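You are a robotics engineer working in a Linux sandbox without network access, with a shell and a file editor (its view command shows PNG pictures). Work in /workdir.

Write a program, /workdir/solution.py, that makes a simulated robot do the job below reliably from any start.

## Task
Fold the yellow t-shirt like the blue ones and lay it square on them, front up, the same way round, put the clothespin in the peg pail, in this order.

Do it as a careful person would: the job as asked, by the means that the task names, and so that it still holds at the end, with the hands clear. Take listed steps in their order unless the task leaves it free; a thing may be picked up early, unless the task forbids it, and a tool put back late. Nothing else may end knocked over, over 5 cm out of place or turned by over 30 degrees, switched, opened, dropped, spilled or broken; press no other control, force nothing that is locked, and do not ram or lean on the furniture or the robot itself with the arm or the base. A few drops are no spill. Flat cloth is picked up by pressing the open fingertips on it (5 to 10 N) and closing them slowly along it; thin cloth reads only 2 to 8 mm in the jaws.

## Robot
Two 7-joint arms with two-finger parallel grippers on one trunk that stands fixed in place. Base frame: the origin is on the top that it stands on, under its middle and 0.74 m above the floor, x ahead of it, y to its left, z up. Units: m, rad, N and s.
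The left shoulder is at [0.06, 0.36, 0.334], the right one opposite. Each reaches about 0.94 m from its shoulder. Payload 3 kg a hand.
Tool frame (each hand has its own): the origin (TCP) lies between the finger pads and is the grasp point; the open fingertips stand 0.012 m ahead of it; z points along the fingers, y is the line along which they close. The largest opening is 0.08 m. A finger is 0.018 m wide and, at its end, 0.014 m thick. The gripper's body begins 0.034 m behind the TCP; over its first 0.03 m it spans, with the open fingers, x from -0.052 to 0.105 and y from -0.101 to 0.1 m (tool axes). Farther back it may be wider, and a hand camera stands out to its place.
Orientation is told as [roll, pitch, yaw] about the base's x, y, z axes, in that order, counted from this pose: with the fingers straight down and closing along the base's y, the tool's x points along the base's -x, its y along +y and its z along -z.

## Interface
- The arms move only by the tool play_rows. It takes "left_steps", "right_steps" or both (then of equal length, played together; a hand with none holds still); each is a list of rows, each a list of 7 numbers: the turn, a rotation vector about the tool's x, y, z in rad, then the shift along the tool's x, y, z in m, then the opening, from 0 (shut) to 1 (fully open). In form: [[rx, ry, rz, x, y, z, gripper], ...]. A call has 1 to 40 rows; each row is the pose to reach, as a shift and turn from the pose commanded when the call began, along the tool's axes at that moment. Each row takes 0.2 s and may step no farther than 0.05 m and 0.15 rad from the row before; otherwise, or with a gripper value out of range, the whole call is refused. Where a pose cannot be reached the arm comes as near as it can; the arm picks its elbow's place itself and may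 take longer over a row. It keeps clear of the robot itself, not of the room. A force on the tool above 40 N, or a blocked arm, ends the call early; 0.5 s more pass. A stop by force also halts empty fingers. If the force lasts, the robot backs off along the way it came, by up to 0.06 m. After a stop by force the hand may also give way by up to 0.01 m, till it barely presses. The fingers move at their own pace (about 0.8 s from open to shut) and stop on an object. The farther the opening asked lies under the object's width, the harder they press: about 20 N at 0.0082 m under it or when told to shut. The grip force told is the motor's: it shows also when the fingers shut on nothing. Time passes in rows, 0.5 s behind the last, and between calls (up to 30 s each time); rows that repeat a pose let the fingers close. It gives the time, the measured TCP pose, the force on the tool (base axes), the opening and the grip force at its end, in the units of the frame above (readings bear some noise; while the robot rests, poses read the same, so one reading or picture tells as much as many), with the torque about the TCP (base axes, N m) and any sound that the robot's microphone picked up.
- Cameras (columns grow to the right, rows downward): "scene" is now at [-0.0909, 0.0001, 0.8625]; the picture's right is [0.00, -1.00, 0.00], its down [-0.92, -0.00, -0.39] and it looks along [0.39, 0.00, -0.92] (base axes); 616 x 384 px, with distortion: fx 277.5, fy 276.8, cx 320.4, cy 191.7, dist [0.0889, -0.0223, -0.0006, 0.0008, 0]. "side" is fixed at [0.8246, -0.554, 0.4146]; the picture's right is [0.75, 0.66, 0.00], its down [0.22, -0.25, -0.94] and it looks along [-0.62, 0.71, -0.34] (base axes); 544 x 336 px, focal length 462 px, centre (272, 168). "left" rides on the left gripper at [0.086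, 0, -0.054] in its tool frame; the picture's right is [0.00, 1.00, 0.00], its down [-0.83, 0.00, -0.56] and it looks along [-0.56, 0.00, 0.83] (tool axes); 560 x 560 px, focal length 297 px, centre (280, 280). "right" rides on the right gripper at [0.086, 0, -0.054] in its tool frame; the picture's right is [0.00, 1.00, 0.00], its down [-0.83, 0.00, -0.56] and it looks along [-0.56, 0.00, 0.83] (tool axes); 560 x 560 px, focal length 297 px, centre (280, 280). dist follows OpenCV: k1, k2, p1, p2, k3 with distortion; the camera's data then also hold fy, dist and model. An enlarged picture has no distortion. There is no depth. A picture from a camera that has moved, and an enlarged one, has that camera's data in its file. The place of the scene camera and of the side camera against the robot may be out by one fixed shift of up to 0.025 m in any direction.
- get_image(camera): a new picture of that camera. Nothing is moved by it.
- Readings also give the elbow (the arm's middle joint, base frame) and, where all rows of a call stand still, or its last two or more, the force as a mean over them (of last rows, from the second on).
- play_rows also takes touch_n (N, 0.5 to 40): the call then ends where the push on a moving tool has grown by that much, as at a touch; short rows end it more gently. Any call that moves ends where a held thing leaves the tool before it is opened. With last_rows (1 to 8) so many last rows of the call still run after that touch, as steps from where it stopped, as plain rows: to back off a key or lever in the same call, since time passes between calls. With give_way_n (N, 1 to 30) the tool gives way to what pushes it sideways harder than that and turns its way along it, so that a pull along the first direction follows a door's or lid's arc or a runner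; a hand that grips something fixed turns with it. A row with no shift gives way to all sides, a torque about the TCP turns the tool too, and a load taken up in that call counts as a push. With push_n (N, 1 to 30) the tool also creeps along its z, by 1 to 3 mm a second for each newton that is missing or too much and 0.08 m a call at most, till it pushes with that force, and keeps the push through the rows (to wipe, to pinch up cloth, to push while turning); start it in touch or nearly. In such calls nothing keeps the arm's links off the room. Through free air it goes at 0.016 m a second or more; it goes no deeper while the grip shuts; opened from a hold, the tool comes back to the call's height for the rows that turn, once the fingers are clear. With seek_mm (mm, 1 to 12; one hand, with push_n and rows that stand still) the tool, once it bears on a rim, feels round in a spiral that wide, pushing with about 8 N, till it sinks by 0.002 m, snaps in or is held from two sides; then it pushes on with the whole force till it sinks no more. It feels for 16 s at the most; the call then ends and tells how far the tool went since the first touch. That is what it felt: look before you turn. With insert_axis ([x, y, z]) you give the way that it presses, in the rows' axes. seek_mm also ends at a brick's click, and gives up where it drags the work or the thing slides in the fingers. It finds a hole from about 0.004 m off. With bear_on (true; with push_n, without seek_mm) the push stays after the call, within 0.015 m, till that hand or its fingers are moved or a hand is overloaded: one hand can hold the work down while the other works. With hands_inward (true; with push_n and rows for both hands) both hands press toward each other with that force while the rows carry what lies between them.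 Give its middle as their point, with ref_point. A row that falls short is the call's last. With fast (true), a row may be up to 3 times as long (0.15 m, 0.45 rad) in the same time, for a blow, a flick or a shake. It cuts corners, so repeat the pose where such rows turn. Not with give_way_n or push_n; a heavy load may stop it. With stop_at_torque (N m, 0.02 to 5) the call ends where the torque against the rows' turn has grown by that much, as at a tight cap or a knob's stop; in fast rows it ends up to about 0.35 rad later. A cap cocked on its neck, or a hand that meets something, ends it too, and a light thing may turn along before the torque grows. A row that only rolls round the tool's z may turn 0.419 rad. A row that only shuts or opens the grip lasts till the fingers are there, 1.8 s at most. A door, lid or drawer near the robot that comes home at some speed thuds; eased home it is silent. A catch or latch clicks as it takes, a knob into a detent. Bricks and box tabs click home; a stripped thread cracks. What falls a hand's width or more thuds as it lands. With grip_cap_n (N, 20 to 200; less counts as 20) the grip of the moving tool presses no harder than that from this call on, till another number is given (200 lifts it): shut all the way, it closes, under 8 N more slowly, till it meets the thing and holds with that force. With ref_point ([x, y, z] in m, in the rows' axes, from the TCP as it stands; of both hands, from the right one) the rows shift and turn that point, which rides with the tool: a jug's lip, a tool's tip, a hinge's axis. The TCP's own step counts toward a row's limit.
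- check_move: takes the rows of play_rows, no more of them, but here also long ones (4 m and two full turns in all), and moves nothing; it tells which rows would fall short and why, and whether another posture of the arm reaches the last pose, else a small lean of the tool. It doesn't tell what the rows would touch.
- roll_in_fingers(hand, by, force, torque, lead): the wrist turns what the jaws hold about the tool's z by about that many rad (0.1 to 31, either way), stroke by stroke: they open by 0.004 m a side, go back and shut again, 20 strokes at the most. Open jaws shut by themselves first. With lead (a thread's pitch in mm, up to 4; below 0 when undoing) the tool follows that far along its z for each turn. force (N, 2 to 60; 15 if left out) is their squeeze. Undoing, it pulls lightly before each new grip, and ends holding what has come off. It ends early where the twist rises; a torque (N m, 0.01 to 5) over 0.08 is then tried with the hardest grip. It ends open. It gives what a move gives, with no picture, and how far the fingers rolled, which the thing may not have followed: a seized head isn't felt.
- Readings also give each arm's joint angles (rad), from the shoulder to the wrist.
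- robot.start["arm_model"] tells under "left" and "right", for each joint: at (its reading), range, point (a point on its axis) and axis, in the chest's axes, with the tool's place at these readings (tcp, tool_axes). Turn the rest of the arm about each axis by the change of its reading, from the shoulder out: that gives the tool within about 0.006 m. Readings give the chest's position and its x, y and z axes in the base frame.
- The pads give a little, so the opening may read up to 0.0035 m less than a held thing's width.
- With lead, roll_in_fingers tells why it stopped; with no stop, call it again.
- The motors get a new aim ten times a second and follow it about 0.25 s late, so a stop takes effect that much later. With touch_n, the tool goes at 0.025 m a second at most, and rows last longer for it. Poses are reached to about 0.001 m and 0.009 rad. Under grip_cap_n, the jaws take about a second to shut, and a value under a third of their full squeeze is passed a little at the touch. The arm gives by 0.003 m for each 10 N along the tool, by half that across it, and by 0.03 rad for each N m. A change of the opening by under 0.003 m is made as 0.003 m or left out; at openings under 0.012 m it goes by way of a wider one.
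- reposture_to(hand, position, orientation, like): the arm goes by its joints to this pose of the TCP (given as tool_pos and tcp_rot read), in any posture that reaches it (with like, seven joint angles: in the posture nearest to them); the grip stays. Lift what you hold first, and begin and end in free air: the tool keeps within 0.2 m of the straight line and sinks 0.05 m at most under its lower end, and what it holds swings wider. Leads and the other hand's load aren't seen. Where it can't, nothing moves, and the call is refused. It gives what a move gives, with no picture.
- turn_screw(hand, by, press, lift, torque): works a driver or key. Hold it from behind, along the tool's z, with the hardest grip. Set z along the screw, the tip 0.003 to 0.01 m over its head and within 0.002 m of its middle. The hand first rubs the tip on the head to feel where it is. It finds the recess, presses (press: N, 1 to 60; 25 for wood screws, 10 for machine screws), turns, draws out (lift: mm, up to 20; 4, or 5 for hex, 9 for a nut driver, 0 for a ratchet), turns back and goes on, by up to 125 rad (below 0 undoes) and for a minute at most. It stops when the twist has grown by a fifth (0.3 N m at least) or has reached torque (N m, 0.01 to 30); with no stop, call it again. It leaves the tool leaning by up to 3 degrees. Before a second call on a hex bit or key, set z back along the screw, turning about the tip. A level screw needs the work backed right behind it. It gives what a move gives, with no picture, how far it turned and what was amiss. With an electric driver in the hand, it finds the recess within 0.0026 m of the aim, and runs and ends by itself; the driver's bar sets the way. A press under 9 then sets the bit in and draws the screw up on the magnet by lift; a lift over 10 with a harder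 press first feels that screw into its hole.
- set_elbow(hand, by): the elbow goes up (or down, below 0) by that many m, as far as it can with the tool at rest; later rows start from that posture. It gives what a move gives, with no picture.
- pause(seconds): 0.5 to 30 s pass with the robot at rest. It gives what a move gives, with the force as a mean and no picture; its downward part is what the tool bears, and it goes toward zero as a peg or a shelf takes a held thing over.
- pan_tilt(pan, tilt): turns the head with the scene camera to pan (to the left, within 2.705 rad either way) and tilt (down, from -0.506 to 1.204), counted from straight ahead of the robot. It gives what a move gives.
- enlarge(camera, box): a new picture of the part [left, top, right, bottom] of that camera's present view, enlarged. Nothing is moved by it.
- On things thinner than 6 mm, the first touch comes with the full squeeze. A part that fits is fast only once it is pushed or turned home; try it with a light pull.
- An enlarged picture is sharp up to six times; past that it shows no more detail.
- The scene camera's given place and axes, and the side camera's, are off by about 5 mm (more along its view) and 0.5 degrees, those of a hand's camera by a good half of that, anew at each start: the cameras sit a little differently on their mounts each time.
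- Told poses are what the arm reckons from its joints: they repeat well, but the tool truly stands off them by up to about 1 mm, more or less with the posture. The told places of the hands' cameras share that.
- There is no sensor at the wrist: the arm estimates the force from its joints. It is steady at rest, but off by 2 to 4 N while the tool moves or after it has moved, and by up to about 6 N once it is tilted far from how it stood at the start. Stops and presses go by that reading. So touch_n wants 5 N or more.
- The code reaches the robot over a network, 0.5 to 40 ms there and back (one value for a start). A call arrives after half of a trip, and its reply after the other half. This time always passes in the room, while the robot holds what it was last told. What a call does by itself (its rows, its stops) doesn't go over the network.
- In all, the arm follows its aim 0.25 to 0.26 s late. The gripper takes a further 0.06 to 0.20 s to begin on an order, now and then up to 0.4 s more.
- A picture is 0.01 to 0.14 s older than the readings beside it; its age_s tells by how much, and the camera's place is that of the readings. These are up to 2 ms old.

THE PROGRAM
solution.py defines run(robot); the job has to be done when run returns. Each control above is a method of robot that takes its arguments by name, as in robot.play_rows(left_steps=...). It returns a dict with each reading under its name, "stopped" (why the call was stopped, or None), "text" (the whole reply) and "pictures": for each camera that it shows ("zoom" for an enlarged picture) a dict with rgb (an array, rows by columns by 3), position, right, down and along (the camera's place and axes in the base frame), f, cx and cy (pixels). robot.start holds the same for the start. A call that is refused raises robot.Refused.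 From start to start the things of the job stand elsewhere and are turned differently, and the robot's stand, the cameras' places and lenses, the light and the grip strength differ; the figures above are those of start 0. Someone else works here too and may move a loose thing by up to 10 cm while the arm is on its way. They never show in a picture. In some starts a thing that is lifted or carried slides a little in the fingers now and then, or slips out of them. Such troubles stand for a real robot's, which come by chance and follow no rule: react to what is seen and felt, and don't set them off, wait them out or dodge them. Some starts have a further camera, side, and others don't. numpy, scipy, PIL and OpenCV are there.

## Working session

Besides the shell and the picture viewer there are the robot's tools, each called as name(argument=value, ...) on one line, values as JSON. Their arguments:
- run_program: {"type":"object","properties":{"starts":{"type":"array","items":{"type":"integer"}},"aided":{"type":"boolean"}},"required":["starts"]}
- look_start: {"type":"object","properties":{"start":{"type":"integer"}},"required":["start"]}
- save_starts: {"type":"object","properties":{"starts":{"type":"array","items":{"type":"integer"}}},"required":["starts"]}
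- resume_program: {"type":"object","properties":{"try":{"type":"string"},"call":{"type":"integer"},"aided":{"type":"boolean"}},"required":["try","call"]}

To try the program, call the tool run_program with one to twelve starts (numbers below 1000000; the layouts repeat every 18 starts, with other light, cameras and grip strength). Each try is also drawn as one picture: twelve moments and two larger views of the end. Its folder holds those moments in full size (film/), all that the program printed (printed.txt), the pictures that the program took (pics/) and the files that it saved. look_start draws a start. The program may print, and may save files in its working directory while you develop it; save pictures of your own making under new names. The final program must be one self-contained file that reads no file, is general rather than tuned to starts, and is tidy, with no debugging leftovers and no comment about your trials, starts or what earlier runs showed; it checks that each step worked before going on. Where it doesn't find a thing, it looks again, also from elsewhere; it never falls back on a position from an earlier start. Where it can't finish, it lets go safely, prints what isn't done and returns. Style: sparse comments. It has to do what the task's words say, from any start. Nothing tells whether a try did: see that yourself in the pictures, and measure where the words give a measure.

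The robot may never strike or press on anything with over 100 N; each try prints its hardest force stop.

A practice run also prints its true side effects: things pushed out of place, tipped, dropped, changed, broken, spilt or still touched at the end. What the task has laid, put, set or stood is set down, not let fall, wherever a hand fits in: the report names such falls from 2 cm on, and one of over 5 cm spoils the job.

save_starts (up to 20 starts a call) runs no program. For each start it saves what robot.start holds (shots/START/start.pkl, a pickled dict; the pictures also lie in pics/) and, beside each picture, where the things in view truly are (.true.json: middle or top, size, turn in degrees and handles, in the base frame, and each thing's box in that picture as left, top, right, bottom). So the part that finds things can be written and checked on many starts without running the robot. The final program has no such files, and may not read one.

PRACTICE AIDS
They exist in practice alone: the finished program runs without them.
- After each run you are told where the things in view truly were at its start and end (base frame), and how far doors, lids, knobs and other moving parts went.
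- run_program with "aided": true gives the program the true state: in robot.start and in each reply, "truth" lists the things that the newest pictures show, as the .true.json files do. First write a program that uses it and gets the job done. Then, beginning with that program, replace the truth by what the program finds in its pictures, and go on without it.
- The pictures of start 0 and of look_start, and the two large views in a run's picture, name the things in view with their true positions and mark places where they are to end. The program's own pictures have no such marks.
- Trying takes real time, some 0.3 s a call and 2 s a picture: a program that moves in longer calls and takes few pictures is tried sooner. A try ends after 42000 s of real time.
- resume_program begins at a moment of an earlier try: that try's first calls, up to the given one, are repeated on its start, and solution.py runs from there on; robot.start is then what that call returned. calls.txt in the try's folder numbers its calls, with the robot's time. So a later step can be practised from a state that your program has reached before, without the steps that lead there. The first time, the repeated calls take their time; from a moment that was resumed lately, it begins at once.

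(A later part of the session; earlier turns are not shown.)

```bash
cd /workdir/dev; cat src/e_fold.py
```

```text
# The shirt

STANCES = (0.07, 0.28), (0.074, 0.31), (0.078, 0.34), (0.082, 0.37)  # half the hands' distance, and their lean apart
LIFT_TILTS = -0.4, -0.3, -0.55, 0.0
COLLAR_LANDS = 0.05  # this far inside the hem; the opening fingers draw it out flush
PLEAT = 0.056  # of the folded shirt's end, gathered between the fingers
LAY_AHEAD = 0.007, 0.001, 0.03  # along, across and turn: what the shirt gives back as it settles
OPEN_SINGLE = (0, 0, 0.016), (0.012, 0.003, 0.032), (0.027, 0.02, 0.032)
OPEN_COLLAR = (0, 0, 0.02), (0.012, 0.003, 0.02), (0.035, 0.008, 0.02), (0.04, 0.03, 0.02)
OPEN_BUNDLE = (0, 0, 0.022), (0.016, 0.003, 0.045), (0.038, 0.02, 0.045)


def smoothing(inward):
    """Stages that go back over the edge and spread the fingers there, which flattens what the pinch has left."""
    stages = (0.05, 0.05, 0.02), (0, 0.05, 0.012), (0, 0.0025, 0.012), (0.012, 0.0025, 0.04), (0.03, 0.0025, 0.078), (0.034, 0.03, 0.078)
    return tuple((ahead - inward, up, opening) for ahead, up, opening in stages)


def corner(points, direction):
    """Where the points reach farthest in the direction."""
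    if not len(points):
        raise Failed("the cloth's corner is not where it should be")
    reach = points @ direction
    return points[reach > reach.max() - 0.003 * np.linalg.norm(direction)].mean(0)


def side_by_side(frame, u, w, z, lean, tilt=0.0, opening=0.0):
    """Both hands closing along u and leaning apart; a tilt above 0 lowers the finger that is ahead."""
    u, z = np.broadcast_to(u, 2), np.broadcast_to(z, 2)
    poses = pair(frame.at(u[0], w[0], z[0]), frame.at(u[1], w[1], z[1]), frame.angle + np.pi / 2, (-lean, -lean), opening)
    poses[:, 3] = np.multiply(tilt, (-1, 1))
    return poses


class Folding:
    def __init__(self, arms, room):
        self.arms, self.room, self.misses, self.doubled, self.square = arms, room, 0, 0, False
        self.doubted = np.zeros(GRID.shape[:2], bool)

    def first_reached(self, plans):
        """The first plan whose way, its first item, both arms can follow; failing that, one that they can begin."""
        tried = []
        for plan in plans:
            if self.arms.reaches(plan[0]):
                return plan
            tried.append(plan)
        return next((plan for plan in tried if self.arms.reaches(plan[0][:1])), tried[0])

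    def approach(self, poses):
        self.arms.visit(within_reach(shifted(poses, 0.16 * UP), 0.3, least=0.29))

    def take(self, poses, mask, z, thickness=(ONE_LAYER, ONE_LAYER), drift=(0, 0)):
        """Comes down on the cloth, if it still lies as the mask has it, and pinches it with both hands."""
        arms = self.arms
        arms.go([within_reach(shifted(poses, height * UP), 0, least=least) for height, least in ((0.09, 0.28), (0.05, 0.26))])
        # Thick cloth strays more when seen at a slant; a second look that finds the same outline settles it.
        if area(mask ^ self.doubted) > 0.1 * area(mask) and stray_area(mask, arms.views(z), "yellow") > 0.0002 + 0.06 * z:
            self.doubted = mask
            raise Failed("the shirt seems to have been moved")
        arms.go([shifted(poses, height * UP) for height in (0.025, 0.008, 0)], slack=0.01)
        arms.pinch(9 if self.misses else 7, np.append(drift, 0))
        snap(self, "pinched")
        if not all(arms.holds(hand, least) for hand, least in zip(HANDS, thickness)):
            self.misses += 1
            raise Failed("a hand didn't get hold of the shirt")
        self.misses = 0

    def ends(self, shoulder, hem, axis=None, pitch=(0.0, 0.0), opening=0.0):
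        """Poses for the hand at the shoulder and the hand at the hem."""
        axis = None if axis is None else axis + (np.pi if self.order == 1 else 0)
        poses = pair(*[shoulder, hem][::self.order], axis, pitch[::self.order], opening)
        return np.array([leaned(hand, pose) for hand, pose in zip(HANDS, poses)])

    def look_along(self, w, z):
        return self.arms.look(self.strip.at(self.length / 2, w), self.strip.angle + (np.pi if self.order == 1 else 0), z)

    def turn_over(self):
        """Lifts the shirt by one fold line, so that this side falls to its back, and lays it front down."""
        arms, room = self.arms, self.room
        shirt, mask, free = room.survey()
        strip, side, self.order = choose_place(shirt, free, room.obstacles(), clearance(room.pile.mask))
        self.strip, self.side, self.length = strip, side, shirt.length
        top = edge(shirt.points, 0, -1, side * HALF - 0.006, side * HALF + 0.006) + 0.02
        bottom = shirt.length - 0.02
        grasp = self.ends(shirt.frame.at(top, side * HALF, 0.019), shirt.frame.at(bottom, side * HALF, 0.019),
                          pitch=(0.15, 0.0), opening=0.036)
        grasp[:, 2] += 0.004 * np.abs(grasp[:, 4])
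        self.approach(grasp)
        # Front and back aren't joined at the hem, so both have to be in the pinch.
        self.take(grasp, mask, 0.003, (ONE_LAYER, TWO_LAYERS if self.misses < 2 else ONE_LAYER)[::self.order])

        def over(near, far, z):
            slack = bottom - top - np.sqrt((bottom - top) ** 2 - (near - far) ** 2)
            return self.ends(strip.at(top, side * near, z), strip.at(bottom - slack, side * far, z), pitch=grasp[::self.order, 4])

        held, inward = arms.poses(), np.append(-side * 0.02 * shirt.frame.axes[1], 0)
        lifted = [within_reach(shifted(held, inward + up * UP), near) for up, near in ((0.08, 0.25), (0.22, 0.3), (0.365, 0.31))]
        arms.go(lifted, step=0.04)
        arms.go(swing(arms.poses(), over(shirt.span + 0.015, shirt.half + 0.04, 0.375)), step=0.04)
        arms.go([over(shirt.span - 0.03, shirt.half + 0.04, 0.325), over(shirt.half + 0.025, shirt.half + 0.025, 0.28),
                 over(shirt.half - 0.025, shirt.half - 0.025, 0.24)], step=0.025)
        arms.go([over(0.02 - HALF, 0.02 - HALF, 0.045), over(-HALF - 0.005, -HALF - 0.005, 0.023)], step=0.03)
        arms.let_go(-side * strip.axes[1], OPEN_SINGLE)

    def fold_side(self):
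        """Folds the other side and its sleeve over onto the back."""
        arms, side, length = self.arms, self.side, self.length
        views = self.look_along(side * 0.04, 0.003)
        mask, strip = cloth_in(views), self.strip
        show("turned", self, mask, views, strip)
        if not 0.095 < area(mask) < 0.14 or min(area(view.red & mask) for view in views) > 0.001:
            raise Failed("the shirt doesn't lie front down with one side folded in")
        for _ in range(2):
            line = border(strip.local(GRID[mask]), 1, -side, 0.05, length - 0.03)
            strip = strip.moved(length / 2, np.median(line[:, 1]) + side * HALF, slope(line, 1)).moved(-length / 2, 0)
        self.strip = strip
        inner = strip.local(GRID[inset(mask, 0.02)])
        sleeve = corner(inner[inner[:, 0] < 0.35 * length], np.array([0.15, side]))
        hem = corner(inner[inner[:, 0] > 0.85 * length], np.array([1, side]))
        note("side", sleeve=sleeve, hem=hem, area=area(mask))
        grasp = self.ends(strip.at(*sleeve, 0.019), strip.at(*hem, 0.019), strip.angle, opening=0.034)
        self.approach(grasp)
        self.take(grasp, mask, 0.003)

        def at(point, turn):
            radius = side * point[1] - HALF
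            reach = radius * np.cos(turn) + 0.012 * turn / np.pi
            return strip.at(point[0], side * (HALF + reach), 0.017 + 0.7 * radius * np.sin(turn) + 0.008 * turn / np.pi)

        turns = np.linspace(0, np.pi, 9)[1:]
        arms.go([self.ends(at(sleeve, turn), at(hem, turn), strip.angle, grasp[::self.order, 4]) for turn in turns], step=0.03)
        arms.let_go(-side * strip.axes[1], OPEN_SINGLE)

    def fold_half(self):
        """Folds the collar's half onto the hem's."""
        arms = self.arms
        views = self.look_along(0, 0.005)
        mask, frame = cloth_in(views), self.strip.moved(self.length / 2, 0, np.pi)
        for _ in range(2):
            sides = [border(frame.local(GRID[mask]), 1, sign, -0.18, 0.18) for sign in (1, -1)]
            frame = frame.moved(0, np.mean([np.median(side[:, 1]) for side in sides]), np.mean([slope(side, 1) for side in sides]))
        show("strip", self, mask, views, frame)
        points = frame.local(GRID[mask])
        if not 0.75 < area(mask) / (2 * HALF * self.length) < 1.2:
            raise Failed("the shirt's sides aren't folded in")
        ends = points[:, 0].max(), points[:, 0].min()
        upper, lower = (np.mean([edge(points, 1, sign, low, low + 0.04) for sign in (1, -1)]) for low in (ends[0] - 0.07, ends[1] + 0.02))
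        deeper = 0.005 * min(self.misses, 2)

        def plan(spread, lean):
            w = np.array([spread, -spread])
            start = np.array([edge(points, 0, 1, one - 0.01, one + 0.01) for one in upper + w]) - 0.024 - deeper
            goal = np.array([edge(points, 0, -1, one - 0.01, one + 0.01) for one in lower + w]) + COLLAR_LANDS + deeper
            note("half", upper=upper, lower=lower, start=start, goal=goal, area=area(mask))
            way = [side_by_side(frame, start, upper + w, 0.022, lean, 0.1, 0.032 + deeper)]
            for turn in np.linspace(0, np.pi, 11)[1:]:
                share = (1 - np.cos(turn)) / 2
                z = 0.018 + 0.3 * (start - goal).mean() * np.sin(turn) + 0.012 * share
                way.append(side_by_side(frame, start + share * (goal - start), upper + share * (lower - upper) + w, z, lean, 0.1 * (1 - share)))
            return way[:4] + [within_reach(poses, 0) for poses in way[4:-1]] + way[-1:],

        self.approach(plan(*STANCES[1])[0][0])
        way, = self.first_reached(plan(*stance) for stance in STANCES)
        self.take(way[0], mask, 0.005)
        arms.go(way[1:], step=0.035)
        snap(self, "half over")
        arms.let_go(-frame.axes[0], OPEN_COLLAR + smoothing(0.02))
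        self.bundle = frame.moved(ends[1] + self.length / 4, 0)

    def laying(self, bundle, hang, spread, lean, turn=0.0, skew=0.0, nearer=0.0, short=0.0):
        """The way from above the pile's far end to its collar end; the last three spare the right arm some reach."""
        back = bundle.length / 2 - hang
        pile = self.room.pile.frame.moved(*LAY_AHEAD).moved(back, 0, turn).moved(-back, 0)
        pile = Frame(pile.origin - nearer * unit(heading(from_foot("right", pile.origin))), pile.angle)
        w = np.array([spread, -spread])
        drop = hang * np.cos(skew) + (bundle.width / 2 + w) * np.sin(skew)
        way = []
        for out, up in ((1, 1.25), (1, 1), (0.79, 0.87), (0.42, 0.55), (0.1, 0.22), (0, 0)):
            u = back + short * (1 - out) + out * drop * np.cos(skew)
            poses = side_by_side(pile, u, w - out * drop * np.sin(skew), PILE_TOP + 0.014 + np.maximum(up * drop, 0.014), lean)
            poses[:, 5] -= out * skew
            way.append([leaned(hand, pose, (-0.85, -lean), (-0.5, 0.5)) for hand, pose in zip(HANDS, poses)])
        return np.array(way)

    def find_bundle(self):
        views = self.arms.look(self.bundle.origin, self.bundle.angle + np.pi / 2, 0.01)
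        bundle, pile = Box(cloth_in(views), self.bundle.angle), self.room.pile
        self.bundle = bundle.frame
        show("bundle", self, bundle.mask, views, bundle.frame)
        snap(self, "folded")
        note("bundle", length=bundle.length, width=bundle.width, red=max(area(view.red & bundle.mask) for view in views) * 1e4)
        if abs(bundle.length - pile.length) > 0.05 or abs(bundle.width - pile.width) > 0.04:
            raise Failed("the folded shirt isn't of the blue ones' size")
        return bundle

    def check_layers(self, frame, outer, spread, lean):
        """Looks under the peeled-up end, and puts it back if the lower layers still lie there."""
        arms, local, behind = self.arms, frame.local(GRID), 0.0
        for view, sign in zip(arms.views(0.004), (1, -1)):
            zone = (np.abs(local[..., 0] - outer - 0.02) < 0.05) & (np.abs(sign * local[..., 1] - 0.05) < 0.06)
            behind += area(zone & view.yellow)
        note("peel", cloth=behind * 1e4)
        snap(self, "peel")
        if behind > 0.0004:
            self.doubled += 1
            arms.go([side_by_side(frame, outer + PLEAT + ahead, (spread, -spread), z, lean) for ahead, z in ((0.015, 0.065), (0, 0.028))], step=0.03)
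            snap(self, "put back")
            arms.let_go(-frame.axes[0], OPEN_BUNDLE + smoothing(0.03))
            raise Failed("the lower layers stayed behind")

    def lift_bundle(self, bundle):
        """Pinches all layers of the open end and carries the shirt over the pile; gives how it hangs and is held."""
        arms, frame = self.arms, bundle.frame
        outer = np.mean([edge(bundle.points, 0, -1, w - 0.008, w + 0.008) for w in (-0.07, 0.07)]) - 0.003
        hang = bundle.length / 2 - outer - PLEAT + 0.015
        stages = (0.055, 0.07, 0.7), (0.1, 0.11, 1), (PLEAT + 0.6 * hang, 0.015 + hang, 1), (PLEAT + 0.75 * hang, 0.29, 0.7)

        def plan(stance, tilt):
            spread, lean = stance
            way = [side_by_side(frame, outer + PLEAT / 2, (spread, -spread), 0.028, lean, -0.12, PLEAT)]
            way += [within_reach(side_by_side(frame, outer + ahead, (spread, -spread), z, lean, share * tilt), 0) for ahead, z, share in stages]
            note("plan3", stance=stance, tilt=tilt)
            return way + swing(way[-1], within_reach(self.laying(bundle, hang, *stance)[0])), stance

        self.approach(plan(STANCES[0], 0)[0][0])
        way, stance = self.first_reached(plan(*one) for one in itertools.product(STANCES, LIFT_TILTS))
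        self.take(way[0], bundle.mask, 0.01, drift=frame.axes[0])
        way, = self.first_reached([plan(stance, tilt)[0][1:]] for tilt in LIFT_TILTS)
        arms.go(way[:2], step=0.03)
        self.check_layers(frame, outer, *stance)
        arms.go(way[2:4], step=0.035)
        arms.go(way[4:], step=0.04)
        return hang, *stance

    def way_down(self, bundle, held, turn):
        """The plainest way of laying that the arms can follow."""
        tries = sorted(itertools.product((0, 0.1, 0.2, 0.3), (0, 0.004, 0.008, 0.012), (0, 0.008, 0.016)), key=lambda one: one @ np.array([1, 22, 15]))
        ways = [self.laying(bundle, *held, turn, *one) for one in tries]
        beyond = np.array([overreach("right", way[1:, 1]).max() for way in ways])
        note("lay", first=tries[np.flatnonzero(beyond < beyond.min() + 0.003)[0]], beyond=beyond.min(), turn=turn)
        ways = [way for way, far in zip(ways, beyond) if far < beyond.min() + 0.003][:3]
        return self.first_reached([[within_reach(way[0], 0), *way[1:]]] for way in ways)[0]

    def askew(self, bundle, last):
        """The turn that the half-laid shirt will have on the pile once the hands are at their last poses."""
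        pile, middles, weights = self.room.pile, [], []
        local, far = pile.frame.local(GRID), pile.length / 2 - 0.04
        views = self.arms.views(PILE_TOP + 0.004)
        for view, sign in zip(views, (1, -1)):
            with suppress(Failed):
                side = edge(local[blob(view.cloth & (np.abs(local) < 0.14).all(-1))], 1, sign, far - 0.02, far + 0.02)
                sight = view.camera["position"] - pile.frame.at(far, side, PILE_TOP)
                middles.append(side - sign * bundle.width / 2)
                weights.append(sight[2] ** 2 / (sight @ sight))
        hands = pile.frame.local(last).mean(0)
        turn = (np.average(middles, weights=weights) - hands[1]) / (far - hands[0]) if middles else 0.0
        show("landed", self, pile.mask, views, pile.frame)
        note("landed", middles=np.array(middles), weights=np.array(weights), hands=hands, turn=np.degrees(turn))
        return turn if abs(turn) < 0.3 else 0.0

    def lay_on_pile(self):
        """Lays the folded shirt on the pile, the fold first."""
        arms, room = self.arms, self.room
        room.pile = find_pile(arms.look(room.pile.frame.origin, room.pile.frame.angle + np.pi / 2, PILE_TOP - 0.004))
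        arms.home()
        bundle = self.find_bundle()
        held = self.lift_bundle(bundle)
        snap(self, "above pile")
        views = arms.views(PILE_TOP - 0.004)
        if stray_area(room.pile.mask, views, "blue") > 0.00035:
            room.pile = find_pile(views)
        turn = 0.0
        for tries_left in (2, 1, 0):
            way = self.way_down(bundle, held, turn)
            arms.go(way[:4], step=0.025)
            error = self.askew(bundle, way[-1])
            if abs(error) < 0.03 + 0.01 * (2 - tries_left) or not tries_left:
                break
            arms.go(way[2::-1], step=0.03)
            turn -= 0.8 * error
        arms.go(way[4:], step=0.025)
        snap(self, "on pile")
        arms.let_go(-room.pile.frame.axes[0], OPEN_BUNDLE + smoothing(0.03))
        snap(self, "after")
        truth(self, "after")

    def check_pile(self):
        """Notes whether the shirt lies front up with its corners over the pile's."""
        pile = self.room.pile
        views = self.arms.look(pile.frame.origin, pile.frame.angle + np.pi / 2, PILE_TOP + 0.012)
        laid = Box(cloth_in(views), pile.frame.angle)
        off = np.abs((laid.corners - pile.corners) @ pile.frame.axes.T).max()
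        self.square = off < 0.025 and max(area(view.red & laid.mask) for view in views) > 0.001
        show("laid", self, laid.mask, views, pile.frame)
        snap(self, "done")
        note("laid", length=laid.length, width=laid.width, off=pile.frame.local(laid.frame.origin), turn=np.degrees(laid.frame.angle - pile.frame.angle), pile=np.array([pile.length, pile.width]), corner=off, square=self.square)
```

```bash
cd /workdir/dev; cat src/c_plan.py src/d_arms.py src/d_room.py
```

```text
# Choosing where to fold

def arm_gap(hand, own, other):
    """How far, seen from above, the other hand stays from this arm."""
    foot = SHOULDER[hand][:2]
    along = own - foot
    share = np.clip(np.sum((other - foot) * along, -1) / np.sum(along * along, -1), 0, 1)
    return np.linalg.norm(foot + share[..., None] * along - other, axis=-1)


def pair_margins(left, right, tall=None, nearest=0.28, farthest=0.8):
    """The room left, in metres, with the hands at these places; tall is given where they are down at the table."""
    apart = np.linalg.norm(left - right, axis=-1, keepdims=True)
    axis = (left - right) / apart
    across = axis[..., ::-1] * [-1, 1]
    lean = 0.055 * (apart < 0.2) * axis
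    margins = []
    for hand, own, other, out in (("left", left, right, 1), ("right", right, left, -1)):
        radius = np.linalg.norm(own + out * lean - SHOULDER[hand][:2], axis=-1)
        margins += [radius - nearest, farthest - radius, arm_gap(hand, own + out * lean, other - out * lean) - 0.19]
        if tall is not None:
            margins += [lookup(tall, own + part) - 0.03 for part in (0.075 * across, -0.075 * across, 0.08 * out * axis)]
    return margins


def choose_place(shirt, free, tall, low):
    """Where the turned-over shirt is to lie so that both hands can make every fold.

    Gives its frame, the side that is lifted, and the order in which shoulder and hem go to the left and right hand.
    """
    room, spots = clearance(~free), GRID[::5, ::5][free[::5, ::5]]
    end, best = shirt.length, (np.inf,)
    outline = [(u, w) for u in np.linspace(0, end, 5) for w in (-HALF, shirt.half)]
    outline += [(0, 0), (end / 2, 0), (end, 0), (0.09, shirt.span), (0.18, shirt.span - 0.05), (0.04, shirt.span - 0.06)]
    for order in (1, -1):
        for side in (1, -1):
            first = [shirt.frame.at(u, side * HALF)[:2] for u in (0.025, end - 0.02)][::order]
            opening = min(pair_margins(*first, tall, nearest=0.2))
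            for angle in -order * np.radians(np.arange(60, 171, 5)):
                axes = Frame((0, 0), angle).axes * [[1], [side]]

                def at(u, w):
                    return spots + np.array([u, w]) @ axes

                def ends(near, far):
                    return [at(*near), at(*far)][::order]

                margins = [np.full(len(spots), opening)] + [lookup(room, at(u, w)) for u, w in outline]
                margins += pair_margins(*ends((0.025, shirt.span + 0.01), (end - 0.02, shirt.half + 0.035)), nearest=0.25)
                margins += pair_margins(*ends((0.025, -HALF - 0.01), (end - 0.02, -HALF - 0.01)), tall)
                margins += pair_margins(*ends((0.1, shirt.span - 0.03), (end - 0.02, shirt.half - 0.02)), tall)
                margins += pair_margins(at(0.85 * end, -side * (HALF - 0.02)), at(0.85 * end, side * (HALF - 0.02)), nearest=0.3)
                for u in (0.02, end):
                    margins += pair_margins(at(u, -side * (HALF - 0.02)), at(u, side * (HALF - 0.02)), tall, farthest=0.765)
                    margins += [lookup(low, at(u, w * (HALF + 0.065))) - 0.02 for w in (1, -1)]
                risk = np.exp(-np.clip(margins, -0.2, 0.2) / 0.012).sum(0)
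                index = np.argmin(risk)
                if risk[index] < best[0]:
                    best = (risk[index], Frame(spots[index], angle), side, order, np.array(margins)[:, index])
    note("plan", risk=best[0], at=best[1].origin, angle=np.degrees(best[1].angle), side=best[2], order=best[3], least=best[4].min(), which=np.argsort(best[4])[:4])
    return best[1:4]



# Moving. A pose is [x, y, z, roll, pitch, yaw, opening]; a pitch above 0 leans the wrist away from the hand's camera.

def axes_of(pose):
    return Rotation.from_euler("xyz", pose[..., 3:6]).as_matrix() * [-1.0, 1.0, -1.0]


def from_foot(hand, point):
    return point[:2] - SHOULDER[hand][:2]


def pose_at(hand, point, yaw, pitch=0.0, opening=0.0, roll=0.0):
    """The yaw is counted so that the way to it stays within the last joint's range."""
    middle = heading(from_foot(hand, point)) + (-0.8 if hand == "left" else 0.8)
    return np.array([*point, roll, pitch, wrap(yaw, middle), opening])


def overreach(hand, pose, least=0.236):
    """How far the wrist joint lies beyond the arm's reach, or (below 0) too close to the shoulder."""
    along = axes_of(pose)[..., 2]
    offset = pose[..., :3] - 0.207 * along - SHOULDER[hand]
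    length = np.hypot(np.sum(offset * along, -1), np.linalg.norm(np.cross(offset, along), axis=-1) - 0.088)
    return length - np.clip(length, least, 0.705)


def leaned(hand, pose, pitches=(-0.3, 0.6), rolls=(0.0, 0.0)):
    """The pose, leaned as little as the arm's reach demands."""
    tries = np.tile(pose, (1 + 11 * 31, 1))
    tries[1:, 3:5] = list(itertools.product(np.linspace(*rolls, 11), np.linspace(*pitches, 31)))
    return tries[np.argmin(50 * np.abs(overreach(hand, tries)) + np.sum((tries - pose) ** 2, 1))]


def pair(left, right, axis=None, pitch=(0.0, 0.0), opening=0.0):
    """Poses for both hands that close across the axis from the right to the left one, cameras outward."""
    axis = heading(left - right) if axis is None else axis
    return np.array([pose_at("left", left, axis + np.pi, pitch[0], opening),
                     pose_at("right", right, axis, pitch[1], opening)])


def shifted(poses, by, opening=None):
    poses = np.array(poses)
    poses[..., :3] += by
    if opening is not None:
        poses[..., 6] = opening
    return poses


def within_reach(poses, near=0.31, hands=HANDS, least=0.236):
    """The poses shifted alike until none is close to its arm's foot, folded up or at full stretch."""
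    for _ in range(8):
        for index, hand in enumerate(hands):
            offset, beyond = from_foot(hand, poses[index]), overreach(hand, poses[index], least)
            push = -beyond if beyond > 0 else max(near - np.linalg.norm(offset), -beyond)
            poses = shifted(poses, np.append(push * unit(heading(offset)), 0))
    return poses


def swing(start, goal):
    """The way between two pairs of poses on which the hands circle each other and keep off the arms' feet."""
    lines = [poses[0, :2] - poses[1, :2] for poses in (start, goal)]
    angles, lengths = [wrap(heading(line), np.pi / 2) for line in lines], np.linalg.norm(lines, axis=1)
    radii = [[np.linalg.norm(from_foot(hand, pose)) for hand, pose in zip(HANDS, poses)] for poses in (start, goal)]
    count, way = 2 + int(max(abs(angles[1] - angles[0]) / 0.25, np.abs(goal - start)[:, :2].max() / 0.08)), []
    for share in np.linspace(0, 1, count + 1)[1:-1]:
        poses = start + share * (goal - start)
        arm = np.interp(share, (0, 1), lengths) / 2 * unit(np.interp(share, (0, 1), angles))
        poses[:, :2] = poses[:, :2].mean(0) + [arm, -arm]
        near = np.interp(share, (0, 0.3, 0.7, 1), (min(*radii[0], 0.33), 0.33, 0.33, min(*radii[1], 0.33)))
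        way.append(within_reach(poses, near))
    return way + [goal]


class Arms:
    """A way is a list of points to go through, each of them a pose for every hand named."""

    def __init__(self, robot):
        self.robot, self.state, self.errors = robot, robot.start, (Failed, robot.Refused)
        self.opening = {hand: min(JAWS, self.state[hand + "_opening"]) for hand in HANDS}

    def pose(self, hand):
        roll, pitch, yaw = self.state[hand + "_tcp_rot"]
        return pose_at(hand, np.array(self.state[hand + "_tool_pos"]), yaw, pitch, self.opening[hand], roll)

    def poses(self, hands=HANDS):
        return np.array([self.pose(hand) for hand in hands])

    def holds(self, hand, thickness):
        return self.opening[hand] == 0 and self.state[hand + "_opening"] > thickness

    def holds_cloth(self):
        return all(self.holds(hand, ONE_LAYER) and np.linalg.norm(self.state[hand + "_contact_force"]) < 15 for hand in HANDS)

    def picture(self, camera):
        return self.robot.get_image(camera=camera)["pictures"][camera]

    def views(self, z):
        return [View(self.picture(hand), z) for hand in HANDS]

    def filled(self, way, hands, step=0.045, turn=0.12):
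        dense = [self.poses(hands)]
        for goal in np.reshape(way, (len(way), len(hands), 7)):
            start = dense[-1]
            change = goal - start
            count = max(np.linalg.norm(change[:, :3], axis=1).max() / step, np.abs(change[:, 3:6]).sum(1).max() / turn)
            for share in np.linspace(0, 1, int(np.ceil(max(count - 0.05, 1))) + 1)[1:]:
                dense.append(np.column_stack([(start + share * change)[:, :6], goal[:, 6]]))
        return np.array(dense[1:])

    def rows(self, dense, hands):
        steps = {}
        for hand, poses in zip(hands, dense.swapaxes(0, 1)):
            start = self.pose(hand)
            axes = axes_of(start)
            turns = Rotation.from_matrix(axes.T @ axes_of(poses)).as_rotvec()
            grips = np.clip(poses[:, 6] / JAWS, 0, 1)
            steps[hand + "_steps"] = np.column_stack([turns, (poses[:, :3] - start[:3]) @ axes, grips]).tolist()
        return steps

    def reaches(self, way, hands=HANDS):
        dense = self.filled(way, hands)
        dense = dense[np.linspace(0, len(dense) - 1, min(len(dense), 40)).round().astype(int)]
        try:
            text = self.robot.check_move(**self.rows(dense, hands))["text"]
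        except self.robot.Refused as refusal:
            note("check refused", text=refusal)
            return False
        note("check", text=text[:170])
        return "fall short" not in text

    def go(self, way, hands=HANDS, step=0.045, slack=0.05, **options):
        dense, snags = self.filled(way, hands, step), 0
        while len(dense):
            self.state = self.robot.play_rows(**self.rows(dense[:40], hands), **options)
            self.opening.update(zip(hands, dense[:40][-1, :, 6]))
            trace(self, hands, dense[:40])
            gaps = np.linalg.norm(dense[:40, :, :3] - self.poses(hands)[:, :3], axis=-1).max(1)
            if self.state["stopped"]:
                # Cloth under the fingertips can snag for an instant.
                snags += 1
                if snags > 2 or not self.holds_cloth():
                    raise Failed(f"a move was stopped: {self.state['stopped']}")
                dense = dense[np.argmin(gaps):]
            elif gaps[-1] > slack:
                raise Failed("a hand didn't get where it should")
            else:
                dense = dense[40:]
            if len(dense):
                dense = self.filled(dense, hands, step)

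    def park(self, hand, bearing):
        """Takes the raised arm by its joints to a plain posture; tells whether it could."""
        try:
            self.state = self.robot.reposture_to(
                hand=hand, position=[*(SHOULDER[hand][:2] + 0.5 * unit(bearing)), 0.33], orientation=[0, 0, bearing],
                like=[-bearing if hand == "left" else bearing, -0.2, 0, 2.3, 0, 1.05, 0])
        except self.robot.Refused:
            return False
        trace(self, HANDS, None)
        return True

    def home(self):
        for hand in HANDS:
            pose = self.pose(hand)
            if pose[2] < 0.2:
                with suppress(*self.errors):
                    self.go([within_reach([shifted(pose, (0.2 - pose[2]) * UP)], 0, [hand])], [hand])
        first = self.park("left", 0.0)
        second = self.park("right", 0.3)
        if second and not first:
            self.park("left", 0.0)

    def wound_up(self):
        return np.abs([self.state[hand + "_joint angles"] for hand in HANDS])[:, [0, 2, 4]].max() > 1.5

    def visit(self, goal):
        """Takes the empty hands to the poses, by way of home if an arm is wound up or wouldn't get there."""
        if self.wound_up() or not self.reaches(swing(self.poses(), goal)):
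            note("home")
            self.home()
        self.go(swing(self.poses(), goal), slack=0.1)

    def sweep(self, bearings, turn=0.0):
        """Raises the open hands and brings them round their arms' feet; with a turn of pi their cameras look back."""
        start = shifted(self.poses(), 0, 0.036)
        start[:, 2] = np.maximum(start[:, 2], 0.38)
        way = [within_reach(start, 0)]
        for share in np.linspace(0.2, 1, 5):
            way.append([])
            for hand, pose, bearing in zip(HANDS, way[0], bearings):
                goal = pose_at(hand, np.append(SHOULDER[hand][:2] + 0.48 * unit(bearing), 0.38), bearing + turn, opening=0.036)
                offset, between = from_foot(hand, pose), pose + share * (goal - pose)
                radius, angle = (now + share * (then - now) for now, then in ((np.linalg.norm(offset), 0.48), (heading(offset), bearing)))
                between[:2] = SHOULDER[hand][:2] + radius * unit(angle)
                way[-1].append(between)
        self.go(way, slack=0.1)

    def look(self, place, axis, z):
        """Both hands' views of a place, from either side of it."""
        frame = Frame(place, wrap(axis, np.pi / 2))
        self.visit(within_reach(pair(frame.at(0.16, 0, 0.35), frame.at(-0.16, 0, 0.35), opening=0.036)))
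        return self.views(z)

    def pinch(self, force, drift):
        """Presses the open fingertips on the cloth and closes them, going on after a snag.

        A tilted hand sinks to keep its lower finger down. With a unit drift, the finger on that side stands still.
        """
        for options in ({"push_n": force}, {"push_n": force}, {}):
            steps = {}
            for hand, pose in zip(HANDS, self.poses()):
                shift = pose[6] * (drift @ axes_of(pose) / 2 + abs(pose[3]) / 4 * UP)
                steps[hand + "_steps"] = [np.r_[0, 0, 0, shift * (1 - share), pose[6] / JAWS * share].tolist()
                                          for share in (1, 1, 1, 1, 0.7, 0.4, 0.1, 0)]
            self.state = self.robot.play_rows(**steps, **options)
            trace(self, HANDS, None)
            if not self.state["stopped"]:
                break
            self.opening = {hand: self.state[hand + "_opening"] * (self.state[hand + "_opening"] > 0.012) for hand in HANDS}
        self.opening = dict.fromkeys(HANDS, 0.0)

    def let_go(self, outward, stages):
        """Opens while drawing the fingers off over the cloth's edge, which smooths it; a stage is (outward, up, opening)."""
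        way = [[leaned(hand, shifted(pose, np.append(ahead * outward, up), opening), pose[4] + [-0.1, 0.1], pose[3] + [-0.3, 0.3])
                for hand, pose in zip(HANDS, self.poses())] for ahead, up, opening in stages]
        way += [within_reach(shifted(way[-1], up * UP), 0, least=least) for up, least in ((0.02, 0.25), (0.07, 0.29))]
        self.go(way, step=0.03)


# What stands where

# Points on the nearly shut fingers, and on the gripper's body, camera and wrist, in tool axes.
FINGERS = np.array([(x, side * y, z) for x in (-0.009, 0.009) for side in (1, -1)
                    for y, z in ((0.028, 0.012), (0.029, 0), (0.03, -0.012), (0.036, -0.023), (0.042, -0.034))])
BODY = np.array([(x, y, z) for x in (-0.032, 0.032) for y in np.linspace(-0.1, 0.1, 11) for z in (-0.034, -0.1)]
                + [(x, y, -0.034) for x in (-0.052, 0.05, 0.07, 0.09, 0.105) for y in (-0.03, 0, 0.03)]
                + [(*0.06 * unit(angle), z) for angle in np.arange(8) * np.pi / 4 for z in (-0.15, -0.25)])


def lowest(pose, heights, shape):
    """The least height of the TCP at which the shape clears the map of heights."""
    offsets = shape @ axes_of(pose).T
    return np.max(lookup(heights, pose[:3] + offsets) - offsets[:, 2])


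def lowest_hand(pose, heights):
    tips = [(x, side * (pose[6] / 2 + 0.018), 0.012) for x in (-0.009, 0.009) for side in (-1, 0, 1)]
    return lowest(pose, heights, np.vstack([tips, BODY]))


class Room:
    def __init__(self, arms):
        self.arms, self.scene_error = arms, np.zeros(3)
        self.table = self.pile = self.pail = self.open_spot = None

    def scene(self):
        camera = dict(self.arms.picture("scene"))
        camera["position"] = camera["position"] - self.scene_error
        return camera

    def stations(self):
        """Moves the hands from one place to look from to the next."""
        for turn in (np.pi, 0):
            for bearings in ((0.0, 0.3), (0.7, 0.7), (-0.5, -0.4)):
                self.arms.sweep(bearings, turn)
                yield [self.scene()] + [self.arms.picture(hand) for hand in HANDS]

    def survey(self):
        """Gives the flat shirt, its mask and the free part of the table."""
        arms = self.arms
        arms.sweep((0.0, 0.3) if self.table is None else (0.4, 0.0))
        scene = self.scene()
        rough = Shirt(cloth_in([View(scene, 0.003)]))
        views = arms.look(rough.frame.at(0.2, 0), np.pi / 2, 0.003)
        mask = cloth_in(views)
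        shirt = Shirt(mask)
        show("shirt", self, mask, views, shirt.frame)
        self.open_spot = shirt.frame.at(shirt.length / 2, 0)
        error = rough.frame.at(rough.length / 2, 0) - self.open_spot
        if np.linalg.norm(error) < 0.04:
            self.scene_error, scene["position"] = self.scene_error + error, scene["position"] - error
        plain = View(scene, 0)
        self.table = find_table(blob(ndimage.binary_closing(plain.table | mask, iterations=4), mask), shirt.frame.angle)
        self.pile = find_pile([View(scene, PILE_TOP - 0.006)])
        self.pail = find_pail([scene] + [view.camera for view in views], self.on_table(0))
        note("room", table=self.table.origin, angle=np.degrees(self.table.angle), pail=self.pail, error=error)
        free = ndimage.binary_closing(np.any([view.table for view in views + [plain]], 0) | mask, iterations=2)
        return shirt, mask, free & blob(free, mask) & self.on_table(0) & (self.obstacles() > 0)

    def on_table(self, margin):
        ahead = self.table.local(GRID)[..., 0]
        return (ahead < margin) & (ahead > -TABLE_DEPTH - margin)

    def obstacles(self):
        """Each cell's distance from the robot's feet and the pail."""
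        return FROM_ROBOT if self.pail is None else np.minimum(FROM_ROBOT, distance_from(self.pail) - PAIL_RADIUS - 0.01)

    def heights(self):
        """What a hand has to stay above: the wall behind the table, the pile with the shirt on it, and the pail."""
        heights = np.zeros(GRID.shape[:2])
        if self.table is not None:
            heights[self.table.local(GRID)[..., 0] < -TABLE_DEPTH - 0.025] = 0.3
        if self.pile is not None:
            heights[clearance(self.pile.mask) < 0.025] = PILE_TOP + 0.03
        if self.pail is not None:
            heights[distance_from(self.pail) < PAIL_RADIUS + 0.012] = PAIL_TOP + 0.004
        return heights

    def withdraw(self):
        """Sets down whatever the hands hold, opens them and takes them back to where they began."""
        arms = self.arms
        poses, holding = arms.poses(), [arms.holds(hand, ONE_LAYER) for hand in HANDS]
        low = [lowest_hand(pose, self.heights()) + 0.006 for pose in poses]
        poses[holding, 2] = np.minimum(poses[:, 2], low)[holding]
        if any(holding):
            with suppress(*arms.errors):
                arms.go([poses], touch_n=10)
        with suppress(*arms.errors):
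            arms.go([shifted(arms.poses(), 0, 0.034)] * 2)
        arms.home()
```

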